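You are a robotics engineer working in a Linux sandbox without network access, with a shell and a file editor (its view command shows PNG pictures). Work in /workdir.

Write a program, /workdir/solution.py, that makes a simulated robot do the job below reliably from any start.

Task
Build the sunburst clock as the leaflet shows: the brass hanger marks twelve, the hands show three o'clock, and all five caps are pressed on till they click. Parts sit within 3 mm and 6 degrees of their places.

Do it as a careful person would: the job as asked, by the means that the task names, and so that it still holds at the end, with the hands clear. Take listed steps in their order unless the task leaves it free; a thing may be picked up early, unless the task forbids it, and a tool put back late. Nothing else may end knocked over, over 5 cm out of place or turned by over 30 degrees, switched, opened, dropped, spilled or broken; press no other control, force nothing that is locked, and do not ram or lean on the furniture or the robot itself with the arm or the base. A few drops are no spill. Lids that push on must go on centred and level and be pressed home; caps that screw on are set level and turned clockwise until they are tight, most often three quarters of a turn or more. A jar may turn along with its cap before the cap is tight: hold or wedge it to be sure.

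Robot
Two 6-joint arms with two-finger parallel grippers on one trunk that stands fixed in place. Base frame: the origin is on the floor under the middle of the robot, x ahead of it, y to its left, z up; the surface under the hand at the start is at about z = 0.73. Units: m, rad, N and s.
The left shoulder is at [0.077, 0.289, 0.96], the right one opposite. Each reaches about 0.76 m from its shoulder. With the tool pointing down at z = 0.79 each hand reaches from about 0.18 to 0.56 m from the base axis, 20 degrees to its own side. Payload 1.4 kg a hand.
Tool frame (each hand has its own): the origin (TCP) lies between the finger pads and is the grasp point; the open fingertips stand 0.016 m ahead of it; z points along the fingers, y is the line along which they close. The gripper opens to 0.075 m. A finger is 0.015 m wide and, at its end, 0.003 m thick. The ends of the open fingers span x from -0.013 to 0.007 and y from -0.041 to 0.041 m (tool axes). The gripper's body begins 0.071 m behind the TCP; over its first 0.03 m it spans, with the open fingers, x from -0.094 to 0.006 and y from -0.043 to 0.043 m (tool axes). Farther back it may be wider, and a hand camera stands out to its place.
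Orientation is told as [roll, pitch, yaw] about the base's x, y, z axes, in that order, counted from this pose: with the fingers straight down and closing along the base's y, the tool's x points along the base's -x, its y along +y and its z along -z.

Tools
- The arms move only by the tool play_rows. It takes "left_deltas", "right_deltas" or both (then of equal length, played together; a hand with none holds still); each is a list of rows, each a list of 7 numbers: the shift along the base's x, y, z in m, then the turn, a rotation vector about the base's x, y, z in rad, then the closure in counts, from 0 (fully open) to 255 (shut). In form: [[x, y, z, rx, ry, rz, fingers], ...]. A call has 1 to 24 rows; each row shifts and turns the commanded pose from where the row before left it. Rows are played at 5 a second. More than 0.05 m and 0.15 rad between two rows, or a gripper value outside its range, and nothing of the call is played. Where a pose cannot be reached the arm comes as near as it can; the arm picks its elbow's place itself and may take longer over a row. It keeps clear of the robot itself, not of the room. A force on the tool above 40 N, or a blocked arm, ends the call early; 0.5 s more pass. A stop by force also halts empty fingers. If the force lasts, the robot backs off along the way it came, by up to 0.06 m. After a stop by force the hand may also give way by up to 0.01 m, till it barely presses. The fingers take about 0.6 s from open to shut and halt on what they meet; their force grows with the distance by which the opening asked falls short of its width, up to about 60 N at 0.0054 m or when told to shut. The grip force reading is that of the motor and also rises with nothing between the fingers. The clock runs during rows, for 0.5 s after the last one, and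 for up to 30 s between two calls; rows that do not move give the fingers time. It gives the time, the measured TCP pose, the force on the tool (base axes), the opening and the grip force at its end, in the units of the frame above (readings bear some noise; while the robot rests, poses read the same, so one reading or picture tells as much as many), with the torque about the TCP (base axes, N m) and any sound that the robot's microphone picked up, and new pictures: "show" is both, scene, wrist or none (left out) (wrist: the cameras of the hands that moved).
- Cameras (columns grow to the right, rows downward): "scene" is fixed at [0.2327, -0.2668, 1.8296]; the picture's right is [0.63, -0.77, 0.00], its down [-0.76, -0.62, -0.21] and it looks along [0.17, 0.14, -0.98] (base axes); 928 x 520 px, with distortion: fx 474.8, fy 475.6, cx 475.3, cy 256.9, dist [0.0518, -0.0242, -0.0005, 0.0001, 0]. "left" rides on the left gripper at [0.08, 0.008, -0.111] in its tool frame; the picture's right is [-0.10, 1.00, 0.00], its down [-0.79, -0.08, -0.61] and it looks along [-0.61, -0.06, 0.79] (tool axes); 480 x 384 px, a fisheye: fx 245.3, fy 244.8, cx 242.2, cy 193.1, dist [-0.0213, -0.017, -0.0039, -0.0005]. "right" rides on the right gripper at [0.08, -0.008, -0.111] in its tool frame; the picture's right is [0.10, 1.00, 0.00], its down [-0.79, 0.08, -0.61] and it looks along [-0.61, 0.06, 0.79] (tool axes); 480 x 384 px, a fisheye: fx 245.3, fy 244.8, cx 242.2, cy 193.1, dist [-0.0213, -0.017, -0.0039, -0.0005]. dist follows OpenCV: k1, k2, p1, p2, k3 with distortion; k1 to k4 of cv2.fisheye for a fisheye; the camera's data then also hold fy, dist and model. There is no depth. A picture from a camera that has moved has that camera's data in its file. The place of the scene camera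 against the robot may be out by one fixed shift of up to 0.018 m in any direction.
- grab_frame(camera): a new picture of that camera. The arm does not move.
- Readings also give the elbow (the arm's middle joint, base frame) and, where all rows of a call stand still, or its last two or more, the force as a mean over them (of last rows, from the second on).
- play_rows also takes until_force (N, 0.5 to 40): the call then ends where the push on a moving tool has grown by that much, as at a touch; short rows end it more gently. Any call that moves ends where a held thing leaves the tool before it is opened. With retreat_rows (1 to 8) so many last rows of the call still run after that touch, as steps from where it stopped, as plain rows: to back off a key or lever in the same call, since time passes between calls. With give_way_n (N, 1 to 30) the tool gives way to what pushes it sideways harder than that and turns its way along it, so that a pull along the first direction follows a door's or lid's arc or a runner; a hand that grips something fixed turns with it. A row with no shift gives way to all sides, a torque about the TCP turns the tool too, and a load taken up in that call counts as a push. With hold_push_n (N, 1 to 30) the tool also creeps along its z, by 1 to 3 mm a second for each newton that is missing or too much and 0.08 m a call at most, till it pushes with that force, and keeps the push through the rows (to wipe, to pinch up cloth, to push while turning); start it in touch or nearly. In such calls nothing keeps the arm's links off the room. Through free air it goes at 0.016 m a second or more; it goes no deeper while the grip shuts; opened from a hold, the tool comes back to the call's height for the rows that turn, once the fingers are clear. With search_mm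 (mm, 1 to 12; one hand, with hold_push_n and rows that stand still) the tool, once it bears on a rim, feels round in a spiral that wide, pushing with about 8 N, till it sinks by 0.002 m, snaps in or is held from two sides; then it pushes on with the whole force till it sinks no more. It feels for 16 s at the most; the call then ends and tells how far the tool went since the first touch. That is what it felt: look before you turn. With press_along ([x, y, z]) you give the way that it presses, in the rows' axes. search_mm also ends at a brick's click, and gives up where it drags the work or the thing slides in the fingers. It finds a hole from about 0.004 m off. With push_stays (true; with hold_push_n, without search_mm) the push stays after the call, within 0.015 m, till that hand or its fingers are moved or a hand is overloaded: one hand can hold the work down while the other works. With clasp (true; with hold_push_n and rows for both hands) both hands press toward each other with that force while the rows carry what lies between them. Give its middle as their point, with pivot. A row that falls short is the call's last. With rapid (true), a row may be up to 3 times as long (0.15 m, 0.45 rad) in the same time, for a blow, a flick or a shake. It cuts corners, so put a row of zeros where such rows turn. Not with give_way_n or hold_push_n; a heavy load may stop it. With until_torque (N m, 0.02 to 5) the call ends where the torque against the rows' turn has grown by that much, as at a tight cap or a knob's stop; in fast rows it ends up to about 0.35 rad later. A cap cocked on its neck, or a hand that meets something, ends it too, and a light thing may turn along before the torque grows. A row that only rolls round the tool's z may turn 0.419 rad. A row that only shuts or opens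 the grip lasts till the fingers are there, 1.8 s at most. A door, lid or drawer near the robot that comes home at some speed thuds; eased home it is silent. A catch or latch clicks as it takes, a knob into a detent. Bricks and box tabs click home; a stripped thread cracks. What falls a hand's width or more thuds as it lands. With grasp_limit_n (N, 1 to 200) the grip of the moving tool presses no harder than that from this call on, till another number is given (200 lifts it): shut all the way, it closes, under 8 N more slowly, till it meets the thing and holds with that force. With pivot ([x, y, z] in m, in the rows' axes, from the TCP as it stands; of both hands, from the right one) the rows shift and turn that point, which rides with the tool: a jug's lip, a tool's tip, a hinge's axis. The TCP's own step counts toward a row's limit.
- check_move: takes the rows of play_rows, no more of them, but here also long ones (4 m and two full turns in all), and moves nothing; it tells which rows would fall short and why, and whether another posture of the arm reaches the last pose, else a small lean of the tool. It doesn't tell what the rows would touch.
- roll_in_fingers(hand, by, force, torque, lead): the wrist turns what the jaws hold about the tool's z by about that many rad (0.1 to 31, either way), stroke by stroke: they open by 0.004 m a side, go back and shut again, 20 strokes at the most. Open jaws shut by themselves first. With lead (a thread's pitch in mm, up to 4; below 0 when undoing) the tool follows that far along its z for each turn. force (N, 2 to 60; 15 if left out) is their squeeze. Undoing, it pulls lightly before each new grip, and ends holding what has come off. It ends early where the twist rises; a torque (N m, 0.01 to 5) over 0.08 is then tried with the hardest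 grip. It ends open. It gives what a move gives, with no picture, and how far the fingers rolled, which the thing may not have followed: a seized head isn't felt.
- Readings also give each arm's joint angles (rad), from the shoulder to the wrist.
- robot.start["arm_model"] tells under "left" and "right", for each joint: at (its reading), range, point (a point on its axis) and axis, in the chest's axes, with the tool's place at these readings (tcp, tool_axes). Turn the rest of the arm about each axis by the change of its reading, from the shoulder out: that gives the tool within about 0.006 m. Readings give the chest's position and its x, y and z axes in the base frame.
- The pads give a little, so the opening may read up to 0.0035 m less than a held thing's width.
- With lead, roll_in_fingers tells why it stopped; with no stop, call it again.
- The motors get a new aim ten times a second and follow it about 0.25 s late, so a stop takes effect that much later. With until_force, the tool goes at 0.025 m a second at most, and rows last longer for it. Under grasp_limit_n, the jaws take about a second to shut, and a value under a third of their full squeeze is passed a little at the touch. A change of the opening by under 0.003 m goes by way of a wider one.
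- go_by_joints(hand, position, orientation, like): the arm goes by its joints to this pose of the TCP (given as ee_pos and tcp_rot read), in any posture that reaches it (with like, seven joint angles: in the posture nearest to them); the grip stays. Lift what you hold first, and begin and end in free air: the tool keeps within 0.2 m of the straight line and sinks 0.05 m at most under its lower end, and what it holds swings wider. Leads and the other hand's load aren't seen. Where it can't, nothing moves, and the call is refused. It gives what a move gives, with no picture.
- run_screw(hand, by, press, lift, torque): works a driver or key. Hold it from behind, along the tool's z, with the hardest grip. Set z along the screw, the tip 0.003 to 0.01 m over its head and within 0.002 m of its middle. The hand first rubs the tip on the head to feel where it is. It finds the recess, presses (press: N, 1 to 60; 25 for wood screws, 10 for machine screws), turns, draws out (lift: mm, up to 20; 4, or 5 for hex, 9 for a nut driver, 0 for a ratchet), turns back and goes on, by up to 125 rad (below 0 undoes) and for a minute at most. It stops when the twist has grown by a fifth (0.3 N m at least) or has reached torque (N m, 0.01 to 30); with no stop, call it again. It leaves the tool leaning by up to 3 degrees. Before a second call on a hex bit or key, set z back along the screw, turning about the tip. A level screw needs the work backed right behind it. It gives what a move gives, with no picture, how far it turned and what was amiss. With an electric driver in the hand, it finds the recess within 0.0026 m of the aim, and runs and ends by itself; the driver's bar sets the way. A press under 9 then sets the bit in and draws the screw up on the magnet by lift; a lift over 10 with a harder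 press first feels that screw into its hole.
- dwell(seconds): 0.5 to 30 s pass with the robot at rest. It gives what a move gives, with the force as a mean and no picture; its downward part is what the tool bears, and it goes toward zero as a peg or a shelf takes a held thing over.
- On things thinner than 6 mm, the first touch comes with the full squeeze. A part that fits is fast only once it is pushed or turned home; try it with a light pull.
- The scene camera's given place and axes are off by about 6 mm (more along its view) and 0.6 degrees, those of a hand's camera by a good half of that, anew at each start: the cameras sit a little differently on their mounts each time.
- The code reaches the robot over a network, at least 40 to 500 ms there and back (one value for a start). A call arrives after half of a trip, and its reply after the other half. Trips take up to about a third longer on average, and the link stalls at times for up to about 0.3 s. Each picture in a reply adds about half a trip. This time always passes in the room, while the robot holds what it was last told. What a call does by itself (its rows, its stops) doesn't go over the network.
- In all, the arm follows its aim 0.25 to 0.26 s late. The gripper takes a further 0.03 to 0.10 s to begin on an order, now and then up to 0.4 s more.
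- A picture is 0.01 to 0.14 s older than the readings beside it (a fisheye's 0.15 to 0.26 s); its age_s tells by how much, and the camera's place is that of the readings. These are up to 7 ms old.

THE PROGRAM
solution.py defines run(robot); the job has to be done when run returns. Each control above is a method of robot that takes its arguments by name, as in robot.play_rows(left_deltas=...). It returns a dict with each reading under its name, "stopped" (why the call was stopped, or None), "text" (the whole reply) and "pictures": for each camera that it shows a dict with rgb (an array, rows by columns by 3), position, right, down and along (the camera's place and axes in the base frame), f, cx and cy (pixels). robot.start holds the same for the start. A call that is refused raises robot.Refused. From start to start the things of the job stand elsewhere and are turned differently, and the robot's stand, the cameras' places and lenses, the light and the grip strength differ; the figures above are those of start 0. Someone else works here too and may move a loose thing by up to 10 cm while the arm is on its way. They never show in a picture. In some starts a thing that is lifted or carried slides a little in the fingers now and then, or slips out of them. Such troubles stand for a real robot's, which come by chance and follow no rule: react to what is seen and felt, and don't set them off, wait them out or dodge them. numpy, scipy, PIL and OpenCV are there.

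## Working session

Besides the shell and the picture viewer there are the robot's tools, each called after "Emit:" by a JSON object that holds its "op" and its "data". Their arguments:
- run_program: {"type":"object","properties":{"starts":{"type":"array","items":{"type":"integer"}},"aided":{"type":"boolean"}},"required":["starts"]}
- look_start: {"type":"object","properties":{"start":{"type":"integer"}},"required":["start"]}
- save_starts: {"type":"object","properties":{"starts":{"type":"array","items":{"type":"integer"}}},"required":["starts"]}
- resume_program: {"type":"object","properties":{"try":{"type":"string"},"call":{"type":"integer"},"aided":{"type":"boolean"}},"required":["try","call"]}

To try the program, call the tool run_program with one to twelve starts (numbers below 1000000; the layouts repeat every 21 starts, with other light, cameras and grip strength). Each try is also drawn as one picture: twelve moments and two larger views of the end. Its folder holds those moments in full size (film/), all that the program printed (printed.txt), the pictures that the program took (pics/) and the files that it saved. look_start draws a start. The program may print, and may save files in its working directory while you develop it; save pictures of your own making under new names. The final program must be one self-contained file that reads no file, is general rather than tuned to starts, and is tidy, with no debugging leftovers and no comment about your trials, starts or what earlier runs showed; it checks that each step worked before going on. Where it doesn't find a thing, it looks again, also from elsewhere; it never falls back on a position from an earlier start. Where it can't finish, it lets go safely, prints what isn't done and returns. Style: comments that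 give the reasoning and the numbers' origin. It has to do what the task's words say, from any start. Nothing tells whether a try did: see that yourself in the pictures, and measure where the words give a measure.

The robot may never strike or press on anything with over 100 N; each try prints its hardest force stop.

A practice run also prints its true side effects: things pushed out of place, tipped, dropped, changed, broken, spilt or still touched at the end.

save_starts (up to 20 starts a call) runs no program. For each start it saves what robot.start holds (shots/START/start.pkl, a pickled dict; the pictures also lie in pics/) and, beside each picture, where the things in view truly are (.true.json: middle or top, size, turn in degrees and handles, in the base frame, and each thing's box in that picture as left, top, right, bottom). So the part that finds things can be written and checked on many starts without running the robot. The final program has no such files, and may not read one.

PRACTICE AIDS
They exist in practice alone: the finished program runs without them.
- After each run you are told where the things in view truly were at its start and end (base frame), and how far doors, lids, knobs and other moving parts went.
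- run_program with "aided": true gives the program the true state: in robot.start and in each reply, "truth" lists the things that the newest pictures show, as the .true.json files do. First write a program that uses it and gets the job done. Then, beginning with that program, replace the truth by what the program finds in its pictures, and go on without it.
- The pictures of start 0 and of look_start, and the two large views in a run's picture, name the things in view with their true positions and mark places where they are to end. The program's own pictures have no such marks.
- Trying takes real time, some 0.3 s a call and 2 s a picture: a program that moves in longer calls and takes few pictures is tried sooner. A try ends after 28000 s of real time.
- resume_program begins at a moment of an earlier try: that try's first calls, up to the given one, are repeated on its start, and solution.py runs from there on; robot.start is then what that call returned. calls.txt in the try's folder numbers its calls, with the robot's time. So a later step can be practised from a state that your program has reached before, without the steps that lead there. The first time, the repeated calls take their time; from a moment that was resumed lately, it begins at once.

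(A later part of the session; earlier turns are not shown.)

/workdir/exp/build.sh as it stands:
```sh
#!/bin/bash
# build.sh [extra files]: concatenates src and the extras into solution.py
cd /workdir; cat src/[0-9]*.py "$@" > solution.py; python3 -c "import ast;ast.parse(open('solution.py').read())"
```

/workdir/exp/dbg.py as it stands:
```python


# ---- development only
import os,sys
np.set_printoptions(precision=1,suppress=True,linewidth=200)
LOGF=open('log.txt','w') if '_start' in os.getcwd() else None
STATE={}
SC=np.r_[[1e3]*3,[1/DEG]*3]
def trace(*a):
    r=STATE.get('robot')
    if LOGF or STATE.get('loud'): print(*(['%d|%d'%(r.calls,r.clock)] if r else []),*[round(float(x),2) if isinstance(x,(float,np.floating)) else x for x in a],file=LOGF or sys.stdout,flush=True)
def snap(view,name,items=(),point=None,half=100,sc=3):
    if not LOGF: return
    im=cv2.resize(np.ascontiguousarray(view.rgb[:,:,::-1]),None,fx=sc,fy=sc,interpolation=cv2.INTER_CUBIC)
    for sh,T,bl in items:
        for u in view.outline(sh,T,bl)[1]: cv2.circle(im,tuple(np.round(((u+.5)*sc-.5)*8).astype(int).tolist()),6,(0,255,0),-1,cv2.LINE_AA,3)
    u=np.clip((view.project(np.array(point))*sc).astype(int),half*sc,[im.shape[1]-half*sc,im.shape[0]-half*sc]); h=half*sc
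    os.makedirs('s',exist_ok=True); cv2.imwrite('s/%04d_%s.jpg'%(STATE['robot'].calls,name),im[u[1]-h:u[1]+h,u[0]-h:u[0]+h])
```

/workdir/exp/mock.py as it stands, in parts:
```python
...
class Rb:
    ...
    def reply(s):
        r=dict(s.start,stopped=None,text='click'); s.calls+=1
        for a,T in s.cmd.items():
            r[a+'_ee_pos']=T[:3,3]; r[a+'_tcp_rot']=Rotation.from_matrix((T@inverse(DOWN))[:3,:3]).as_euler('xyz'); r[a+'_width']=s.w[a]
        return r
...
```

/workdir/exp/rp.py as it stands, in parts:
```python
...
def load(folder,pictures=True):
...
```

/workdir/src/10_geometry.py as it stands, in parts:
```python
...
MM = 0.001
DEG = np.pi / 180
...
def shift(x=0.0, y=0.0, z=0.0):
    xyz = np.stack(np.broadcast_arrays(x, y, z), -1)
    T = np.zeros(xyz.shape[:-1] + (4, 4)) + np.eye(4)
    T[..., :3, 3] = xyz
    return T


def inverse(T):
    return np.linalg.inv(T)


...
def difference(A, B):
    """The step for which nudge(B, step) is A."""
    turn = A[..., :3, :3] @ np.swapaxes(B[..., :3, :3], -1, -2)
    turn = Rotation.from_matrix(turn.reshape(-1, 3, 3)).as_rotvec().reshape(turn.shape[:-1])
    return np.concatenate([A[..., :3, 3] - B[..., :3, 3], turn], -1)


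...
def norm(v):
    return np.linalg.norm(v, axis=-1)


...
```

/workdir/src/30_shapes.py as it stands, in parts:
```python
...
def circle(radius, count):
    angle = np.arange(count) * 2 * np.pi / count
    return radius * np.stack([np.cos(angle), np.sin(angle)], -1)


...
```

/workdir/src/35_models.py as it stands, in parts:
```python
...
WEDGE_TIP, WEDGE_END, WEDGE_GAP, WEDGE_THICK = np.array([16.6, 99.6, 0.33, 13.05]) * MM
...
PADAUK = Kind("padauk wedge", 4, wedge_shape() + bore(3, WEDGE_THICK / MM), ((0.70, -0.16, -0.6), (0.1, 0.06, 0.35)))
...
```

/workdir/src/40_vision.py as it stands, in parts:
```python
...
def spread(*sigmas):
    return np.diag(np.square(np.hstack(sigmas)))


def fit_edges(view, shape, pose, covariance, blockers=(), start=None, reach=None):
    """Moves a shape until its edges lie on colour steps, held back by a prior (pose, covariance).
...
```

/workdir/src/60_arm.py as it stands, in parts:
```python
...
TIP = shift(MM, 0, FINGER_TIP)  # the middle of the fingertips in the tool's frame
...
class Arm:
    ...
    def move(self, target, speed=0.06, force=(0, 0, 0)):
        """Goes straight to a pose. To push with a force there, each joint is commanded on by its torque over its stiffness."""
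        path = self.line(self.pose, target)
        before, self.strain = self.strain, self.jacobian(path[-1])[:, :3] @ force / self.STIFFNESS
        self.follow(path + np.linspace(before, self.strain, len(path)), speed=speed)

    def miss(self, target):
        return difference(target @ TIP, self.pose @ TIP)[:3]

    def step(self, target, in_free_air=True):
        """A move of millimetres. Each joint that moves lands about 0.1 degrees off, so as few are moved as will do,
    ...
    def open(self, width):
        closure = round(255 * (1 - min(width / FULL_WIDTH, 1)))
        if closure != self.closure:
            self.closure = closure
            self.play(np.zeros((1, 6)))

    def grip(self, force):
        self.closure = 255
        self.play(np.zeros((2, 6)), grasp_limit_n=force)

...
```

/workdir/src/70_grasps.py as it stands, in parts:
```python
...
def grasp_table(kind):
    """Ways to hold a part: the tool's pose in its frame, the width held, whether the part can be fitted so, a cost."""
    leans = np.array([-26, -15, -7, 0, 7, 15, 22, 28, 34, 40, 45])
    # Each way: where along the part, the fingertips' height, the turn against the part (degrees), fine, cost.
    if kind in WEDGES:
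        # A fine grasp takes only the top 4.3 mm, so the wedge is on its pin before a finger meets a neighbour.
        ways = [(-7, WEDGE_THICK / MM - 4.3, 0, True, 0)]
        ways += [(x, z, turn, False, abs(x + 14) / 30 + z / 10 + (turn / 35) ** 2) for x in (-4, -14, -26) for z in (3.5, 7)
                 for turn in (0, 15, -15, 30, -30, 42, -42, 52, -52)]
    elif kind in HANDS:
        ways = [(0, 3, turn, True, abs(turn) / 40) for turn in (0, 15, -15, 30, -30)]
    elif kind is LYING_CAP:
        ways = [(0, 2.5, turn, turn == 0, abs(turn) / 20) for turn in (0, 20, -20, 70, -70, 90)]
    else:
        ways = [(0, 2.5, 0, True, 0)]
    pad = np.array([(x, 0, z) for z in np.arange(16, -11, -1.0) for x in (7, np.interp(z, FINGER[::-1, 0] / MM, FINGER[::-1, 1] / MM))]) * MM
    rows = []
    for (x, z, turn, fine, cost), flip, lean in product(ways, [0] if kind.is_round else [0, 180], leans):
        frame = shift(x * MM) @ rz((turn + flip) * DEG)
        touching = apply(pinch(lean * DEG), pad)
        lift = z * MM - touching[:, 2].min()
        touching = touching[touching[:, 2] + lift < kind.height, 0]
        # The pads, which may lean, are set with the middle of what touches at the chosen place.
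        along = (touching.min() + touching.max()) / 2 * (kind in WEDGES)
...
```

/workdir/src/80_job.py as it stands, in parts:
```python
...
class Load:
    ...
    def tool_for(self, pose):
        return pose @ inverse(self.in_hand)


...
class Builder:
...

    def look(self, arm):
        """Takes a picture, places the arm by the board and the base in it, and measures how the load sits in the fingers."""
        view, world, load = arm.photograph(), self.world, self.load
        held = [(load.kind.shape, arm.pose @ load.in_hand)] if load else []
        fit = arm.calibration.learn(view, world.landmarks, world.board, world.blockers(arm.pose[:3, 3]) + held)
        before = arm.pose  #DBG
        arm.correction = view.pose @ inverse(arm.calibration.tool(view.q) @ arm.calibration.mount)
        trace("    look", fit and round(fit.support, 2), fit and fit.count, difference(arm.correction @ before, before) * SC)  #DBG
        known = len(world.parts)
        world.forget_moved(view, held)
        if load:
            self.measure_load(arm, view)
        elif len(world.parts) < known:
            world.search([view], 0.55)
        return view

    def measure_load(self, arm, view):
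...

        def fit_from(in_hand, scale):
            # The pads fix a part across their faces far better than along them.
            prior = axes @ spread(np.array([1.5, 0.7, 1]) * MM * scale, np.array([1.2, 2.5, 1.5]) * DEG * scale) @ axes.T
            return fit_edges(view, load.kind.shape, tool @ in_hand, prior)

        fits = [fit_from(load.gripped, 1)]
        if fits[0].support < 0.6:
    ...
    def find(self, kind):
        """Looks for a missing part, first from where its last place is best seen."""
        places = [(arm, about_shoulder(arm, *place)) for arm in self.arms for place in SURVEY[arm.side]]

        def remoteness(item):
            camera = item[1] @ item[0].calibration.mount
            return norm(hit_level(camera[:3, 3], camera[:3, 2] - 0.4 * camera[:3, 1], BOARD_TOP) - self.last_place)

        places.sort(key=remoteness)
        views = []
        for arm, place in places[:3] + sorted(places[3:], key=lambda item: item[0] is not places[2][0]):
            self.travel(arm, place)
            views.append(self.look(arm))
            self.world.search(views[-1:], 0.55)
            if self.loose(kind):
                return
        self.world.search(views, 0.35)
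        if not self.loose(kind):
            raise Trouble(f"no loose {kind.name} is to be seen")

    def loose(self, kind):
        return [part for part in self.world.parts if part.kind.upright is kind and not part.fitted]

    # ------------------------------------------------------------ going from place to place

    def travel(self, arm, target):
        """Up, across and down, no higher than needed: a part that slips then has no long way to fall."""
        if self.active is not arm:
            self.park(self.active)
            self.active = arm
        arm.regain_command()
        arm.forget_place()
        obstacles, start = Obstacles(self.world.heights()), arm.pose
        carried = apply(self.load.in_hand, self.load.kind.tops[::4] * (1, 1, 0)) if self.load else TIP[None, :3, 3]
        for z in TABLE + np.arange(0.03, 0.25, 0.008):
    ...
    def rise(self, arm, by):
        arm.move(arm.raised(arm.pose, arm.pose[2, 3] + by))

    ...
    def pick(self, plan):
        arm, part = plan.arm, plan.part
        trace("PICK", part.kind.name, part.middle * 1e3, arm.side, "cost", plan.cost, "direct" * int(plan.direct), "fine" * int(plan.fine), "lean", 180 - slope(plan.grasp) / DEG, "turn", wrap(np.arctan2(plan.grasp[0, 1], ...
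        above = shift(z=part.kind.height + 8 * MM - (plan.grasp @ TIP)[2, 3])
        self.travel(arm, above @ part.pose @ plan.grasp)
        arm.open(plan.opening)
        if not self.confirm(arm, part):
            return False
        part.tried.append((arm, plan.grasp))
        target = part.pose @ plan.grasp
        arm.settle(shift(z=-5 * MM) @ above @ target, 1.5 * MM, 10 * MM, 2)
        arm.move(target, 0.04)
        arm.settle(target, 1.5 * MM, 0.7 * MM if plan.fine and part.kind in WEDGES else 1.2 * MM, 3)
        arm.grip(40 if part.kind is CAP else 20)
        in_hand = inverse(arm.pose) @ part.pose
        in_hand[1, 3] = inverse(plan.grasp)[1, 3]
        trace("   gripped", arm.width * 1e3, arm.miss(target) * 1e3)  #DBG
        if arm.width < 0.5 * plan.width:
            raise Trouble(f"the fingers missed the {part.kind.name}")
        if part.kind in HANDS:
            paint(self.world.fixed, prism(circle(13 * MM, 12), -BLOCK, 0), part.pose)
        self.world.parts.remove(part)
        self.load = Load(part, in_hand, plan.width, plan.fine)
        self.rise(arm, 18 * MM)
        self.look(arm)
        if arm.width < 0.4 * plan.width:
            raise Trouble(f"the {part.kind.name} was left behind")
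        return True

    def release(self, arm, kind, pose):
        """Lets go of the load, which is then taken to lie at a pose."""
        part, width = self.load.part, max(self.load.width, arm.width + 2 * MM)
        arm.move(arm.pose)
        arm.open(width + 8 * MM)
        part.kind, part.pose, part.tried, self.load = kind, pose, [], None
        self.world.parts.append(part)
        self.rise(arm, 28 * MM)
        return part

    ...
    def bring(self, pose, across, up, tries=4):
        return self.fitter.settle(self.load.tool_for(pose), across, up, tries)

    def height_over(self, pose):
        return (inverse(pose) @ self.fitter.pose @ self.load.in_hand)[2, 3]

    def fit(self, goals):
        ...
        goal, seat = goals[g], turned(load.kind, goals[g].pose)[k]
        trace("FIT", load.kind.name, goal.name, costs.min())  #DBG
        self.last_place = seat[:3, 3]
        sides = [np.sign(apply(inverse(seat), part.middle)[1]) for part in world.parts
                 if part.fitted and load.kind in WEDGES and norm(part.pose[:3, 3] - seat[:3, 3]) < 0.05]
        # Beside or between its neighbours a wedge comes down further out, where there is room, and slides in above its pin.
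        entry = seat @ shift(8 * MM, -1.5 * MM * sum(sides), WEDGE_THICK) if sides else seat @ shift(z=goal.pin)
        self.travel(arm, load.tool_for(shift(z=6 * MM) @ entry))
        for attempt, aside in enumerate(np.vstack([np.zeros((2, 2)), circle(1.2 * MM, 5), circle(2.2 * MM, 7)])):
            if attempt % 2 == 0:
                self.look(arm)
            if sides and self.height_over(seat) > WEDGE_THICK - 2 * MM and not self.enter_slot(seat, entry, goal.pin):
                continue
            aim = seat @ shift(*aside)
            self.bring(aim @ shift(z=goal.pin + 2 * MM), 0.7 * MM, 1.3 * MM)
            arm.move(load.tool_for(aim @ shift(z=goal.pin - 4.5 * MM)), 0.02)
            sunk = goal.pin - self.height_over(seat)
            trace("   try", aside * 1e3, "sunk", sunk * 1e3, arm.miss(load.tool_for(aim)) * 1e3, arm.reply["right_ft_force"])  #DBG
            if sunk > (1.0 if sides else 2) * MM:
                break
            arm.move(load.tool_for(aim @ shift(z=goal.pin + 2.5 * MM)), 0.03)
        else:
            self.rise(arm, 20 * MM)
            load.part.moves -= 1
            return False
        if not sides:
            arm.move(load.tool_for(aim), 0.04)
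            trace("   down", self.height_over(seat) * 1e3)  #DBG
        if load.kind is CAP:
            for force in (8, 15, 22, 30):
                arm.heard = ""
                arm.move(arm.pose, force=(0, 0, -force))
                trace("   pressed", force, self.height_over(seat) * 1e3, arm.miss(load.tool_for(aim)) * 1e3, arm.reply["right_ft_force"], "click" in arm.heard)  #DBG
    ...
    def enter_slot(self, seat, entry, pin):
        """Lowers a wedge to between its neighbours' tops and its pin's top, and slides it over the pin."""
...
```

```bash
cd /workdir; ls runs | tr '\n' ' '; ls shots/3 shots/3/pics; python3 - <<'E'
import json,glob
f=sorted(glob.glob('/workdir/shots/3/pics/*scene*.true.json'))[0]
d=json.load(open(f))
print(type(d), d.keys() if isinstance(d,dict) else len(d))
for t in (d if isinstance(d,list) else d.get('things',[])): print(json.dumps(t)[:260])
E
cat exp/rp.py; cat exp/tr.py | head -30
```

```text
002_start1 004_start7 005_start1 005_start2 005_start3 005_start4 006_start4 007_start10 007_start12 007_start16 007_start18 007_start19 007_start2 007_start4 007_start5 007_start7 008_start19 008_start5 008_start6 009_start5 010_start5 011_start5 011_start9 012_start1 012_start19 013_start3 014_start3 014_start4 015_start24 015_start3 015_start45 016_start24 016_start3 016_start45 016_start7 shots/3:
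pics
start.pkl

shots/3/pics:
000_left.json
000_left.png
000_left.true.json
000_right.json
000_right.png
000_right.true.json
000_scene.json
000_scene.png
000_scene.true.json
<class 'dict'> dict_keys(['time_s', 'things'])
{"name": "padauk clock wedge", "centre": [0.289, -0.23, 0.742], "size": [0.083, 0.051, 0.014], "yaw": 25.0, "tilt": 7, "foot_top_z": [0.729, 0.755]}
{"name": "maple clock wedge", "centre": [0.277, -0.373, 0.737], "size": [0.083, 0.051, 0.014], "yaw": 87.0, "tilt": 0, "foot_top_z": [0.73, 0.744], "box": [530, 406, 586, 440]}
{"name": "walnut clock wedge", "centre": [0.305, -0.015, 0.743], "size": [0.083, 0.051, 0.014], "yaw": -21.0, "tilt": 9, "foot_top_z": [0.729, 0.757], "box": [318, 345, 361, 399]}
{"name": "padauk clock wedge", "centre": [0.501, -0.416, 0.746], "size": [0.083, 0.051, 0.014], "yaw": -87.0, "tilt": 0, "foot_top_z": [0.739, 0.753], "box": [577, 275, 630, 307]}
{"name": "maple clock wedge", "centre": [0.544, 0.092, 0.746], "size": [0.083, 0.051, 0.014], "yaw": -63.0, "tilt": 0, "foot_top_z": [0.739, 0.753], "box": [270, 196, 324, 229]}
{"name": "walnut clock wedge", "centre": [0.394, -0.65, 0.737], "size": [0.083, 0.051, 0.014], "yaw": -153.0, "tilt": 0, "foot_top_z": [0.73, 0.744], "box": [730, 352, 771, 408]}
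{"name": "padauk clock wedge", "centre": [0.286, 0.096, 0.737], "size": [0.083, 0.051, 0.014], "yaw": 96.0, "tilt": 0, "foot_top_z": [0.73, 0.744], "box": [247, 363, 291, 390]}
{"name": "maple clock wedge", "centre": [0.483, -0.536, 0.746], "size": [0.083, 0.051, 0.014], "yaw": 180.0, "tilt": 0, "foot_top_z": [0.739, 0.753], "box": [658, 285, 693, 338]}
{"name": "walnut clock wedge", "centre": [0.451, 0.089, 0.746], "size": [0.083, 0.051, 0.014], "yaw": -73.0, "tilt": 0, "foot_top_z": [0.739, 0.753], "box": [260, 254, 315, 286]}
{"name": "padauk clock wedge", "centre": [0.381, -0.397, 0.746], "size": [0.083, 0.051, 0.014], "yaw": -116.0, "tilt": 0, "foot_top_z": [0.739, 0.753], "box": [559, 345, 613, 390]}
{"name": "maple clock wedge", "centre": [0.433, 0.227, 0.741], "size": [0.083, 0.051, 0.014], "yaw": -180.0, "tilt": 17, "foot_top_z": [0.724, 0.758], "box": [179, 246, 212, 299]}
{"name": "walnut clock wedge", "centre": [0.53, -0.615, 0.737], "size": [0.083, 0.051, 0.014], "yaw": -16.0, "tilt": 0, "foot_top_z": [0.73, 0.744], "box": [715, 263, 753, 316]}
{"name": "clock rosette", "centre": [0.655, -0.302, 0.735], "size": [0.05, 0.05, 0.01], "yaw": -68.0, "tilt": 0, "foot_top_z": [0.73, 0.74], "box": [529, 175, 559, 205]}
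{"name": "short hour hand", "centre": [0.565, -0.418, 0.75], "size": [0.078, 0.022, 0.009], "yaw": -90.0, "tilt": 0, "foot_top_z": [0.746, 0.755], "box": [585, 241, 634, 257]}
{"name": "long minute hand", "centre": [0.597, -0.518, 0.75], "size": [0.097, 0.022, 0.009], "yaw": -90.0, "tilt": 0, "foot_top_z": [0.746, 0.755], "box": [642, 231, 703, 245]}
{"name": "brass clock cap", "centre": [0.407, -0.039, 0.745], "size": [0.015, 0.015, 0.012], "yaw": 124.0, "tilt": 0, "foot_top_z": [0.739, 0.751], "box": [356, 307, 366, 318]}
import pickle,glob,cv2,numpy as np,os
def load(folder,pictures=True):
    L=[]; f=open(folder+'/log.pkl','rb')
    while True:
        try: L.append(pickle.load(f))
        except EOFError: break
    if pictures:
        files=sorted(glob.glob(folder+'/pics/*.png')); by={}
        for n in files:
            im=cv2.imread(n)[:,:,::-1].copy(); by[int(im.sum())]=(im,n)
        for _,_,r in L:
            if isinstance(r,dict):
                for p in r['pictures'].values(): p['rgb'],p['file']=by.get(p['rgb'],(None,None))
    return L
class End(BaseException): pass
class Replay:
    class Refused(Exception): pass
    def __init__(s,folder):
        s.L=load(folder); s.start=s.L[0][2]; s.calls=0; s.truth=s.start.get('truth'); s.clock=0
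    def __getattr__(s,name):
        def call(**kw):
            s.calls+=1
            if s.calls>=len(s.L): raise End('log ends')
            n,k,r=s.L[s.calls]
            if n!=name or ('show' in k)!=('show' in kw): raise End(f'call {s.calls}: {name} {list(kw)} but log has {n} {list(k)}')
            if isinstance(r,str): raise s.Refused(r)
            s.truth=r.get('truth') or s.truth; s.clock=r.get('clock',s.clock)
            return r
        return call
import json,glob,numpy as np
def truth(s):
    out={}
    for f in glob.glob(f'/workdir/shots/{s}/pics/*.true.json'):
        j=json.load(open(f))
        if isinstance(j,dict): j=[v for v in j.values() if isinstance(v,list)][0]
        for t in j: out[(t['name'],tuple(t['centre']))]=t
    return list(out.values())
```

View /workdir/start0/pics/000_scene.png

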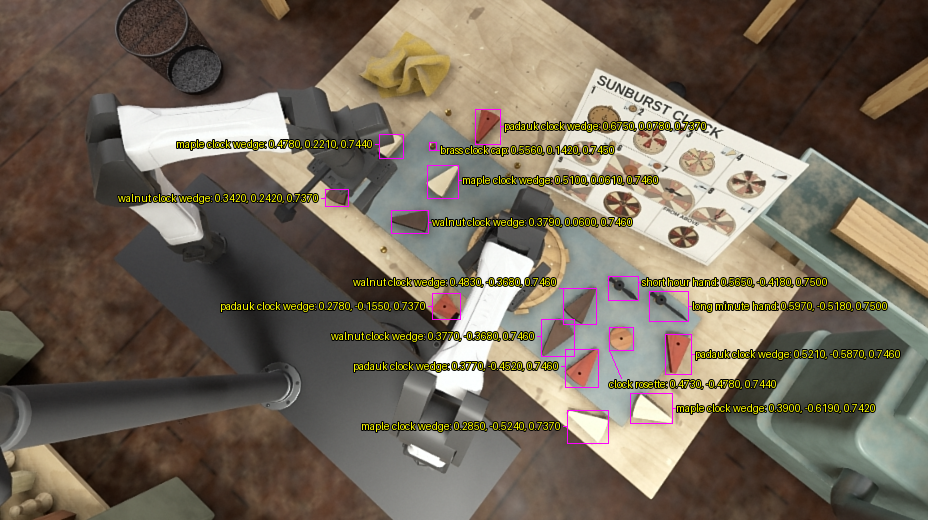

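```bash
cd /workdir; python3 - <<'E'
import re
def sub(f,a,b,n=1):
    s=open(f).read(); assert s.count(a)>=1,(f,a); open(f,'w').write(s.replace(a,b,n))
g='src/70_grasps.py'; j='src/80_job.py'
sub(g,"""        # A fine grasp takes only the top 4.3 mm, so the wedge is on its pin before a finger meets a neighbour.
        ways = [(-7, WEDGE_THICK / MM - 4.3, 0, True, 0)]""","""        # Maple and walnut are taken by their top 4.3 mm only, so they are on the pin before a finger meets a neighbour.
        ways = [(-7, 5 if kind is PADAUK else WEDGE_THICK / MM - 4.3, 0, True, 0)]""")
sub(g,"""        ways = [(0, 2.5, 0, True, 0)]
    pad""","""        ways = [(0, 3.2, 0, True, 0)]
    pad""")
sub(j,"""        def fit_from(in_hand, scale):
            # The pads fix a part across their faces far better than along them.
            prior = axes @ spread(np.array([1.5, 0.7, 1]) * MM * scale, np.array([1.2, 2.5, 1.5]) * DEG * scale) @ axes.T
            return fit_edges(view, load.kind.shape, tool @ in_hand, prior)

        fits = [fit_from(load.gripped, 1)]""","""        def fit_from(in_hand, scale, height=np.inf):
            # The pads fix a part across their faces far better than along them.
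            prior = axes @ spread(np.array([1.5, 0.7, 1]) * MM * scale, np.array([1.2, 2.5, 1.5]) * DEG * scale) @ axes.T
            prior -= np.outer(prior[2], prior[2]) / (prior[2, 2] + height ** 2)
            return fit_edges(view, load.kind.shape, tool @ in_hand, prior)

        # A part's size in the picture tells its distance to 2 mm only; its height is known better from where it lay.
        fits = [fit_from(load.gripped, 1, 0.1 * MM)]""")
sub(j,"""        arm.grip(40 if""","""        arm.move(arm.pose)
        arm.grip(40 if""")
s=open(j).read()
a=s.index("        for attempt, aside in enumerate(np.vstack([np.zeros((2, 2))"); b=s.index("        else:\n            self.rise(arm, 20 * MM)\n            load.part.moves -= 1")
s=s[:a]+'''        self.look(arm)
        for aside in np.vstack([np.zeros((3, 2)), circle(1.0 * MM, 5), circle(2.0 * MM, 7)]):
            if sides and self.height_over(seat) > WEDGE_THICK - 2 * MM and not self.enter_slot(seat, entry, goal.pin):
                continue
            aim = seat @ shift(*aside)
            for _ in range(3):
                self.bring(aim @ shift(z=goal.pin + 1.8 * MM), 0.5 * MM, 0.9 * MM)
                self.look(arm)
                if norm(arm.miss(load.tool_for(aim))[:2]) < 0.7 * MM:
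                    break
            trace("   hover", self.offset(seat) * SC - (0, 0, goal.pin * 1e3, 0, 0, 0))  #DBG
            arm.step(load.tool_for(aim @ shift(z=goal.pin - 4.5 * MM)), in_free_air=False)
            sunk = goal.pin - self.height_over(seat)
            tips = (arm.pose @ TIP)[2, 3] - seat[2, 3] - WEDGE_THICK
            trace("   try", aside * 1e3, "sunk", sunk * 1e3, "tips", tips * 1e3, self.offset(seat) * SC, arm.reply["right_ft_force"])  #DBG
            if sunk > (1.2 if sides else 2.5) * MM:
                break
            # It stands on the pin, which tells how deep it sits in the fingers.
            self.look(arm, resting_at=seat[2, 3] + goal.pin)
            trace("   stands", self.offset(seat) * SC)  #DBG
            arm.step(shift(z=2.5 * MM) @ arm.pose, in_free_air=False)
'''+s[b:]
s=s.replace('''    def height_over(self, pose):
        return (inverse(pose) @ self.fitter.pose @ self.load.in_hand)[2, 3]
''','''    def offset(self, pose):
        """The load's shift and turn from a pose, in that pose's axes."""
        return difference(inverse(pose) @ self.fitter.pose @ self.load.in_hand, np.eye(4))

    def height_over(self, pose):
        return self.offset(pose)[2]
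''')
s=s.replace("    def look(self, arm):\n","    def look(self, arm, resting_at=None):\n")
s=s.replace('''        if load:
            self.measure_load(arm, view)
''','''        if resting_at is not None:
            load.gripped = inverse(arm.pose) @ shift(z=resting_at - (arm.pose @ load.gripped)[2, 3]) @ arm.pose @ load.gripped
        if load:
            self.measure_load(arm, view)
''')
open(j,'w').write(s)
E
cat > exp/sel.py <<'E'


# ---- development only: a part of the job, chosen by the start's number
_steps = leaflet_steps
def leaflet_steps(clock):
    s = _steps(clock); n = int(os.getcwd().split('start')[-1]) if '_start' in os.getcwd() else 0
    if n == 24: return [(s[0][0], s[0][1][:2]), (s[3][0], s[3][1][:2])] + s[4:]
    if n == 45: return [(k, g[:m]) for (k, g), m in zip(s[:3], (3, 2, 2))]
    if n == 66: return s[4:]
    return s
E
exp/build.sh exp/dbg.py exp/sel.py exp/rec.py
```

```text
(no output)
```

Emit:
{"op": "run_program", "data": {"starts": [24,45,66], "aided": true}}

```text
start 24: the program crashed; ended at 747 s after 469 calls; force stops 3, the hardest at 40 N; side effects: clock cap is still touched; clock case is still touched; picture: runs/017_start24/film.png
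truly, at the start (base frame, m): padauk clock wedge middle [0.289, -0.23, 0.742], turned 25.0 degrees; maple clock wedge middle [0.277, -0.373, 0.737], turned 87.0 degrees; walnut clock wedge middle [0.305, -0.015, 0.743], turned -21.0 degrees; padauk clock wedge middle [0.501, -0.416, 0.746], turned -87.0 degrees; maple clock wedge middle [0.544, 0.092, 0.746], turned -63.0 degrees; walnut clock wedge middle [0.394, -0.65, 0.737], turned -153.0 degrees; padauk clock wedge middle [0.286, 0.096, 0.737], turned 96.0 degrees; maple clock wedge middle [0.483, -0.536, 0.746], turned 180.0 degrees; walnut clock wedge middle [0.451, 0.089, 0.746], turned -73.0 degrees; padauk clock wedge middle [0.381, -0.397, 0.746], turned -116.0 degrees; maple clock wedge middle [0.433, 0.227, 0.741], turned -180.0 degrees; walnut clock wedge middle [0.53, -0.615, 0.737], turned -16.0 degrees; clock rosette middle [0.655, -0.302, 0.735], turned -68.0 degrees; short hour hand middle [0.565, -0.418, 0.75], turned -90.0 degrees; long minute hand middle [0.597, -0.518, 0.75], turned -90.0 degrees; brass clock cap middle [0.407, -0.039, 0.745], turned 124.0 degrees
truly, at the end (base frame, m): padauk clock wedge middle [0.289, -0.23, 0.737], turned 25.0 degrees; maple clock wedge middle [0.277, -0.373, 0.737], turned 87.0 degrees; walnut clock wedge middle [0.325, -0.008, 0.742], turned -11.0 degrees; padauk clock wedge middle [0.527, -0.408, 0.746], turned -88.0 degrees; maple clock wedge middle [0.582, 0.099, 0.746], turned -64.0 degrees; walnut clock wedge middle [0.394, -0.65, 0.737], turned -153.0 degrees; padauk clock wedge middle [0.554, -0.184, 0.768], turned 1.0 degrees; maple clock wedge middle [0.506, -0.528, 0.746], turned 179.0 degrees; walnut clock wedge middle [0.488, 0.097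, 0.746], turned -74.0 degrees; padauk clock wedge middle [0.495, -0.238, 0.768], turned -92.0 degrees; maple clock wedge middle [0.45, 0.24, 0.741], turned -165.0 degrees; walnut clock wedge middle [0.53, -0.615, 0.737], turned -16.0 degrees; clock rosette middle [0.68, -0.302, 0.735], turned -76.0 degrees; short hour hand middle [0.591, -0.412, 0.75], turned -92.0 degrees; long minute hand middle [0.62, -0.512, 0.75], turned -92.0 degrees; brass clock cap middle [0.494, -0.26, 0.781], turned 81.0 degrees
e(first, np.where(way, aim + self.lead(way), first), 4))
    ~~~~~~~~~^^^^^^^^^^^^^^^^^^^^^^^^^^^^^^^^^^^^^^^^^^^^^^^^^^^^^^^^^^^^^^^^^^^
  File "solution.py", line 1015, in send
    self.play(np.vstack([difference(poses[1:], poses[:-1]), np.zeros(6)]))
    ~~~~~~~~~^^^^^^^^^^^^^^^^^^^^^^^^^^^^^^^^^^^^^^^^^^^^^^^^^^^^^^^^^^^^^
  File "solution.py", line 984, in play
    raise Trouble(f"the {self.side} arm stopped: {self.reply['stopped'] or 'out of reach'}")
<run_path>.Trouble: the right arm stopped: stopped in row 3 (right hand): the force on the tool passed its limit at 40 N (the readings are from after the stop); the commanded pose is now the measured one

During handling of the above exception, another exception occurred:

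Traceback (most recent call last):
  File "solution.py", line 1828, in run
    STATE['robot']=Recorder(robot); _run(STATE['robot'])
                                    ~~~~^^^^^^^^^^^^^^^^
  File "solution.py", line 1762, in run
    Builder(robot).build()
    ~~~~~~~~~~~~~~~~~~~~^^
  File "solution.py", line 1752, in build
    self.recover()
    ~~~~~~~~~~~~^^
  File "solution.py", line 1732, in recover
    arm.move(shift(z=-(corners[:, 2] - self.world.heights()[cells(corners)]).min().clip(0)) @ arm.pose)
    ~~~~~~~~^^^^^^^^^^^^^^^^^^^^^^^^^^^^^^^^^^^^^^^^^^^^^^^^^^^^^^^^^^^^^^^^^^^^^^^^^^^^^^^^^^^^^^^^^^^
  File "solution.py", line 1034, in move
    self.follow(path + np.linspace(before, self.strain, len(path)), speed=speed)
    ~~~~~~~~~~~^^^^^^^^^^^^^^^^^^^^^^^^^^^^^^^^^^^^^^^^^^^^^^^^^^^^^^^^^^^^^^^^^
  File "solution.py", line 1019, in follow
    self.send(np.vstack([self.commands_along(path, speed) for path in paths]))
    ~~~~~~~~~^^^^^^^^^^^^^^^^^^^^^^^^^^^^^^^^^^^^^^^^^^^^^^^^^^^^^^^^^^^^^^^^^
  File "solution.py", line 1015, in send
    self.play(np.vstack([difference(poses[1:], poses[:-1]), np.zeros(6)]))
    ~~~~~~~~~^^^^^^^^^^^^^^^^^^^^^^^^^^^^^^^^^^^^^^^^^^^^^^^^^^^^^^^^^^^^^
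  File "solution.py", line 984, in play
    raise Trouble(f"the {self.side} arm stopped: {self.reply['stopped'] or 'out of reach'}")
<run_path>.Trouble: the right arm stopped: stopped in row 3 (right hand): the force on the tool passed its limit at 40 N (the readings are from after the stop); the commanded pose is now the measured one

start 45: the program crashed; ended at 1468 s after 910 calls; force stops 2, the hardest at 40 N; side effects: clock maple is still touched; picture: runs/017_start45/film.png
truly, at the start (base frame, m): padauk clock wedge middle [0.289, -0.23, 0.742], turned 25.0 degrees; maple clock wedge middle [0.277, -0.373, 0.737], turned 87.0 degrees; walnut clock wedge middle [0.305, -0.015, 0.743], turned -21.0 degrees; padauk clock wedge middle [0.501, -0.416, 0.746], turned -87.0 degrees; maple clock wedge middle [0.544, 0.092, 0.746], turned -63.0 degrees; walnut clock wedge middle [0.394, -0.65, 0.737], turned -153.0 degrees; padauk clock wedge middle [0.286, 0.096, 0.737], turned 96.0 degrees; maple clock wedge middle [0.483, -0.536, 0.746], turned 180.0 degrees; walnut clock wedge middle [0.451, 0.089, 0.746], turned -73.0 degrees; padauk clock wedge middle [0.381, -0.397, 0.746], turned -116.0 degrees; maple clock wedge middle [0.433, 0.227, 0.741], turned -180.0 degrees; walnut clock wedge middle [0.53, -0.615, 0.737], turned -16.0 degrees; clock rosette middle [0.655, -0.302, 0.735], turned -68.0 degrees; short hour hand middle [0.565, -0.418, 0.75], turned -90.0 degrees; long minute hand middle [0.597, -0.518, 0.75], turned -90.0 degrees; brass clock cap middle [0.407, -0.039, 0.745], turned 124.0 degrees
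truly, at the end (base frame, m): padauk clock wedge middle [0.289, -0.23, 0.737], turned 26.0 degrees; maple clock wedge middle [0.451, -0.24, 0.768], turned -119.0 degrees; walnut clock wedge middle [0.314, -0.016, 0.743], turned -20.0 degrees; padauk clock wedge middle [0.421, -0.191, 0.768], turned -178.0 degrees; maple clock wedge middle [0.554, 0.094, 0.746], turned -62.0 degrees; walnut clock wedge middle [0.394, -0.65, 0.737], turned -153.0 degrees; padauk clock wedge middle [0.538, -0.189, 0.768], turned 3.0 degrees; maple clock wedge middle [0.544, -0.22, 0.775], turned -26.0 degrees; walnut clock wedge middle [0.461, 0.089, 0.746], turned -72.0 degrees; padauk clock wedge middle [0.48, -0.248, 0.768], turned -89.0 degrees; maple clock wedge middle [0.407, 0.04, 0.746], turned 119.0 degrees; walnut clock wedge middle [0.53, -0.615, 0.737], turned -16.0 degrees; clock rosette middle [0.666, -0.302, 0.735], turned -72.0 degrees; short hour hand middle [0.583, -0.416, 0.75], turned -89.0 degrees; long minute hand middle [0.616, -0.515, 0.75], turned -89.0 degrees; brass clock cap middle [0.419, -0.04, 0.745], turned 125.0 degrees
e(first, np.where(way, aim + self.lead(way), first), 4))
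    ~~~~~~~~~^^^^^^^^^^^^^^^^^^^^^^^^^^^^^^^^^^^^^^^^^^^^^^^^^^^^^^^^^^^^^^^^^^^
  File "solution.py", line 1015, in send
    self.play(np.vstack([difference(poses[1:], poses[:-1]), np.zeros(6)]))
    ~~~~~~~~~^^^^^^^^^^^^^^^^^^^^^^^^^^^^^^^^^^^^^^^^^^^^^^^^^^^^^^^^^^^^^
  File "solution.py", line 984, in play
    raise Trouble(f"the {self.side} arm stopped: {self.reply['stopped'] or 'out of reach'}")
<run_path>.Trouble: the right arm stopped: stopped in row 2 (right hand): the force on the tool passed its limit at 40 N (the readings are from after the stop); the commanded pose is now the measured one

During handling of the above exception, another exception occurred:

Traceback (most recent call last):
  File "solution.py", line 1828, in run
    STATE['robot']=Recorder(robot); _run(STATE['robot'])
                                    ~~~~^^^^^^^^^^^^^^^^
  File "solution.py", line 1762, in run
    Builder(robot).build()
    ~~~~~~~~~~~~~~~~~~~~^^
  File "solution.py", line 1752, in build
    self.recover()
    ~~~~~~~~~~~~^^
  File "solution.py", line 1732, in recover
    arm.move(shift(z=-(corners[:, 2] - self.world.heights()[cells(corners)]).min().clip(0)) @ arm.pose)
    ~~~~~~~~^^^^^^^^^^^^^^^^^^^^^^^^^^^^^^^^^^^^^^^^^^^^^^^^^^^^^^^^^^^^^^^^^^^^^^^^^^^^^^^^^^^^^^^^^^^
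  File "solution.py", line 1034, in move
    self.follow(path + np.linspace(before, self.strain, len(path)), speed=speed)
    ~~~~~~~~~~~^^^^^^^^^^^^^^^^^^^^^^^^^^^^^^^^^^^^^^^^^^^^^^^^^^^^^^^^^^^^^^^^^
  File "solution.py", line 1019, in follow
    self.send(np.vstack([self.commands_along(path, speed) for path in paths]))
    ~~~~~~~~~^^^^^^^^^^^^^^^^^^^^^^^^^^^^^^^^^^^^^^^^^^^^^^^^^^^^^^^^^^^^^^^^^
  File "solution.py", line 1015, in send
    self.play(np.vstack([difference(poses[1:], poses[:-1]), np.zeros(6)]))
    ~~~~~~~~~^^^^^^^^^^^^^^^^^^^^^^^^^^^^^^^^^^^^^^^^^^^^^^^^^^^^^^^^^^^^^
  File "solution.py", line 984, in play
    raise Trouble(f"the {self.side} arm stopped: {self.reply['stopped'] or 'out of reach'}")
<run_path>.Trouble: the right arm stopped: stopped in row 2 (right hand): the force on the tool passed its limit at 40 N (the readings are from after the stop); the commanded pose is now the measured one

start 66: the program ran to its end; ended at 1405 s after 831 calls; force stops 0; side effects: none; picture: runs/017_start66/film.png
truly, at the start (base frame, m): padauk clock wedge middle [0.289, -0.23, 0.742], turned 25.0 degrees; maple clock wedge middle [0.277, -0.373, 0.737], turned 87.0 degrees; walnut clock wedge middle [0.305, -0.015, 0.743], turned -21.0 degrees; padauk clock wedge middle [0.501, -0.416, 0.746], turned -87.0 degrees; maple clock wedge middle [0.544, 0.092, 0.746], turned -63.0 degrees; walnut clock wedge middle [0.394, -0.65, 0.737], turned -153.0 degrees; padauk clock wedge middle [0.286, 0.096, 0.737], turned 96.0 degrees; maple clock wedge middle [0.483, -0.536, 0.746], turned 180.0 degrees; walnut clock wedge middle [0.451, 0.089, 0.746], turned -73.0 degrees; padauk clock wedge middle [0.381, -0.397, 0.746], turned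 -116.0 degrees; maple clock wedge middle [0.433, 0.227, 0.741], turned -180.0 degrees; walnut clock wedge middle [0.53, -0.615, 0.737], turned -16.0 degrees; clock rosette middle [0.655, -0.302, 0.735], turned -68.0 degrees; short hour hand middle [0.565, -0.418, 0.75], turned -90.0 degrees; long minute hand middle [0.597, -0.518, 0.75], turned -90.0 degrees; brass clock cap middle [0.407, -0.039, 0.745], turned 124.0 degrees
truly, at the end (base frame, m): padauk clock wedge middle [0.282, -0.228, 0.74], turned 28.0 degrees; maple clock wedge middle [0.277, -0.373, 0.737], turned 87.0 degrees; walnut clock wedge middle [0.302, -0.014, 0.743], turned -21.0 degrees; padauk clock wedge middle [0.5, -0.415, 0.746], turned -87.0 degrees; maple clock wedge middle [0.558, 0.13, 0.746], turned -45.0 degrees; walnut clock wedge middle [0.394, -0.65, 0.737], turned -153.0 degrees; padauk clock wedge middle [0.286, 0.096, 0.737], turned 96.0 degrees; maple clock wedge middle [0.482, -0.535, 0.746], turned -180.0 degrees; walnut clock wedge middle [0.402, 0.178, 0.746], turned -77.0 degrees; padauk clock wedge middle [0.38, -0.396, 0.746], turned -116.0 degrees; maple clock wedge middle [0.433, 0.236, 0.737], turned 168.0 degrees; walnut clock wedge middle [0.53, -0.615, 0.737], turned -16.0 degrees; clock rosette middle [0.547, -0.003, 0.789], turned -37.0 degrees; short hour hand middle [0.553, -0.014, 0.798], turned -60.0 degrees; long minute hand middle [0.547, -0.026, 0.807], turned -90.0 degrees; brass clock cap middle [0.547, -0.004, 0.821], turned 86.0 degrees
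the right arm stopped: stopped in row 5 (right hand): the held thing left the tool; the commanded pose is now the measured one
the right arm stopped: stopped in row 24 (right hand): the held thing left the tool; the commanded pose is now the measured one
the right arm stopped: stopped in row 2 (right hand): the held thing left the tool; the commanded pose is now the measured one
the right arm stopped: out of reach
the right arm stopped: out of reach
the right arm stopped: out of reach
the right arm stopped: out of reach
the right arm stopped: out of reach
Not done: cap on the arbor
cpu 42
```

```bash
cd /workdir; grep -v -E "miss|match|found|postures" runs/017_start66/log.txt | cut -c1-150 | head -70
```

```text
29|53 calibrated right [-0.1  0.4  0.7  2.3  1.1 -1.6] [0.8 0.7 0.7 0.8 0.7 0.7 0.7 0.  0.7 0.7 0.7 0.7 0.7]
46|88 calibrated left [-0.3 -0.4  0.6 -2.8 -1.2 -2. ] [0.5 0.6 0.5 0.6 0.5 0.5 0.5 0.5]
46|88 PICK rosette [ 655.7 -300.5  733.3] right cost 1.39 direct fine lean 28.0 turn 0.0 w 49.0 63.0
50|107     look 0.65 73 [ 0.2  1.3 -0.3  0.1 -0.1  0. ]
50|107    seen rosette 0.57 [ 1.2  0.6 -0.3 -0.  -0.3  0. ]
54|114    gripped 48.6 [-0.5  0.7 -0.1]
56|116     look 0.68 74 [-0.2  1.  -1.2  0.1  0.  -0. ]
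56|116     load 0.65 0.65 65 [-0.6  0.   0.3  0.  -0.2 -0. ]
56|116 FIT rosette on the arbor 0.08
58|122     look 0.6 513 [ 0.8 -0.7  0.6 -0.1 -0.3  0.1]
58|122     load 0.64 0.64 65 [-0.5  0.   0.3  0.1 -0.2 -0.1]
61|126     look 0.6 527 [ 0.9 -0.3  0.3 -0.  -0.2  0. ]
61|126     load 0.67 0.67 65 [-0.6  0.   0.3  0.1 -0.2 -0.1]
61|126    hover [0.5 0.4 1.1 0.3 0.5 0.3]
62|129    try [0. 0.] sunk 4.01 tips 23.41 [ 1.4  0.6 30.4  0.6 -0.7  0.3] [5.2, 0.8, 0.3]
63|131    down -0.41
67|135     look 0.57 578 [ 0.3 -0.7 -0.4 -0.1 -0.   0. ]
67|135    seat 0.59 [ 0.3 -0.3 -1.4 -0.3  0.1  0. ] tint 0.88 perched 0.01 [ 0.6 -0.  34.2  0.1  2.2  0. ]
67|135 PICK hour hand [ 565.4 -407.7  750.5] right cost 0.31 direct fine lean 0.0 turn 0.0 w 22.0 36.0
71|146     look 0.58 106 [-2.1  1.  -0.8  0.   0.4 -0.1]
71|146    seen hour hand 0.64 [-0.2 -0.7  0.5  1.2  1.   0.4]
78|159    gripped 21.1 [-1.5 -0.2 -0.1]
80|161     look 0.58 131 [-2.2  0.6 -1.   0.   0.4 -0.2]
80|161     load 0.67 0.67 108 [-0.1 -0.1 -0.   0.1 -0.  -0.2]
80|161 FIT hour hand on the arbor 0.13
82|166     look 0.63 525 [-0.7  1.4 -0.  -0.1  0.3  0.1]
82|166     load 0.64 0.64 108 [-0.1 -0.1 -0.   0.4  0.1 -0. ]
87|175     look 0.63 520 [-0.1  1.  -0.1 -0.1  0.2  0.2]
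87|175     load 0.66 0.66 108 [-0.1 -0.1  0.   0.2  0.  -0. ]
89|178     look 0.65 525 [-0.5  1.3 -0.1 -0.   0.2  0. ]
89|178     load 0.65 0.65 108 [-0.1 -0.1  0.   0.3  0.1 -0. ]
94|186     look 0.63 525 [-0.4  1.2  0.  -0.   0.3  0. ]
94|186     load 0.64 0.64 108 [-0.1 -0.1  0.  -0.   0.1 -0.1]
94|186    hover [-0.1 -0.3  2.4 -1.1  0.3 -0.2]
95|189    try [0. 0.] sunk 4.11 tips 10.37 [-0.1  0.5 20.3 -0.3  0.5 -0.2] [-3.8, -0.1, 0.8]
96|191    down 0.3
100|196     look 0.64 524 [-0.3  0.7 -0.7 -0.1  0.2  0.2]
100|196    seat 0.74 [ 0.3 -0.5  0.2  0.3  0.2  0. ] tint 0.59 perched 0.02 [ -2.3  -0.5  23.5 -53.5   1.1  -3.8]
100|196 PICK minute hand [ 597.2 -499.8  750. ] right cost 1.55 direct fine lean 28.0 turn -15.0 w 22.84 36.84
104|207     look 0.77 41 [-1.5 -1.4  0.3 -0.3  0.1 -0. ]
104|207    seen minute hand 0.59 [ 1.7 -5.1 -2.5 -0.1 -0.5 -0.1]
112|223    gripped 20.7 [-0.8  0.1 -2.5]
114|225     look 0.75 41 [-2.2 -0.7 -0.8 -0.1  0.3  0. ]
114|225     load 0.54 0.54 94 [-0.7  0.3  0.3  0.2  0.4  0.6]
114|225 FIT minute hand on the arbor 0.32
117|233     look 0.61 527 [ 0.3 -0.8  0.2  0.1 -0.2  0.1]
117|233     load 0.5 0.5 93 [-0.7  0.3  0.3  0.8 -0.2  0.9]
122|241     look 0.6 531 [-0.1 -0.8 -0.2  0.  -0.   0.1]
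122|241     load 0.52 0.52 94 [-0.7  0.4  0.3  0.6 -0.2  0.8]
127|249     look 0.62 530 [ 0.3 -1.   0.1  0.  -0.1  0. ]
127|249     load 0.53 0.53 93 [-0.7  0.3  0.3  0.6 -0.3  0.8]
127|249    hover [ 0.3 -0.4  1.9  0.6 -0.4 -0.2]
128|252    try [0. 0.] sunk 2.25 tips 8.4 [ 2.   1.3 13.1  0.9 -0.5  0.2] [-2.5, -0.3, 2.4]
129|252     look 0.6 530 [ 0.2 -0.7  0.6  0.1 -0.   0.1]
129|252     load 0.56 0.56 93 [ 1.9  0.1 -1.   0.4  0.4  0.5]
129|252    stands [-0.9  0.5 15.4  0.7  0.3  0.7]
135|262     look 0.6 528 [-0.  -0.7  0.3 -0.  -0.1  0.1]
135|262     load 0.53 0.53 91 [ 1.9  0.1 -1.   0.4  0.3  0.5]
135|262    hover [ 0.1 -0.4  1.3  0.6 -0.1  0.1]
136|265    try [0. 0.] sunk 2.01 tips 6.99 [ 2.   0.2 13.4  0.7 -0.2 -0.2] [-3.0, -1.6, 2.0]
137|265     look 0.59 526 [-0.1 -0.5  0.4  0.  -0.   0. ]
137|265     load 0.24 0.54 92 [2.5 0.1 1.3 0.8 0.3 0.4]
137|265    stands [ 2.5  0.6 13.1  0.4 -0.3 -0.4]
142|273     look 0.62 528 [ 0.  -0.5 -0.2  0.  -0.   0.1]
142|273     load 0.55 0.55 92 [-0. -0.  0.  0. -0.  0.]
142|273    hover [ 0.4 -0.2  1.6  0.3 -0.2 -0.1]
143|276    try [0. 0.] sunk 0.8 tips 8.58 [ 1.4  0.1 14.6  0.3 -0.3 -0.1] [0.9, 1.5, 2.4]
144|276     look 0.61 525 [ 1.1 -0.3  0.9  0.1 -0.3  0. ]
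144|276     load 0.55 0.55 92 [-0.6  0.1  0.3 -0.  -0.1  0.1]
144|276    stands [ 3.3  0.5 15.4  0.5 -0.7 -0.2]
```

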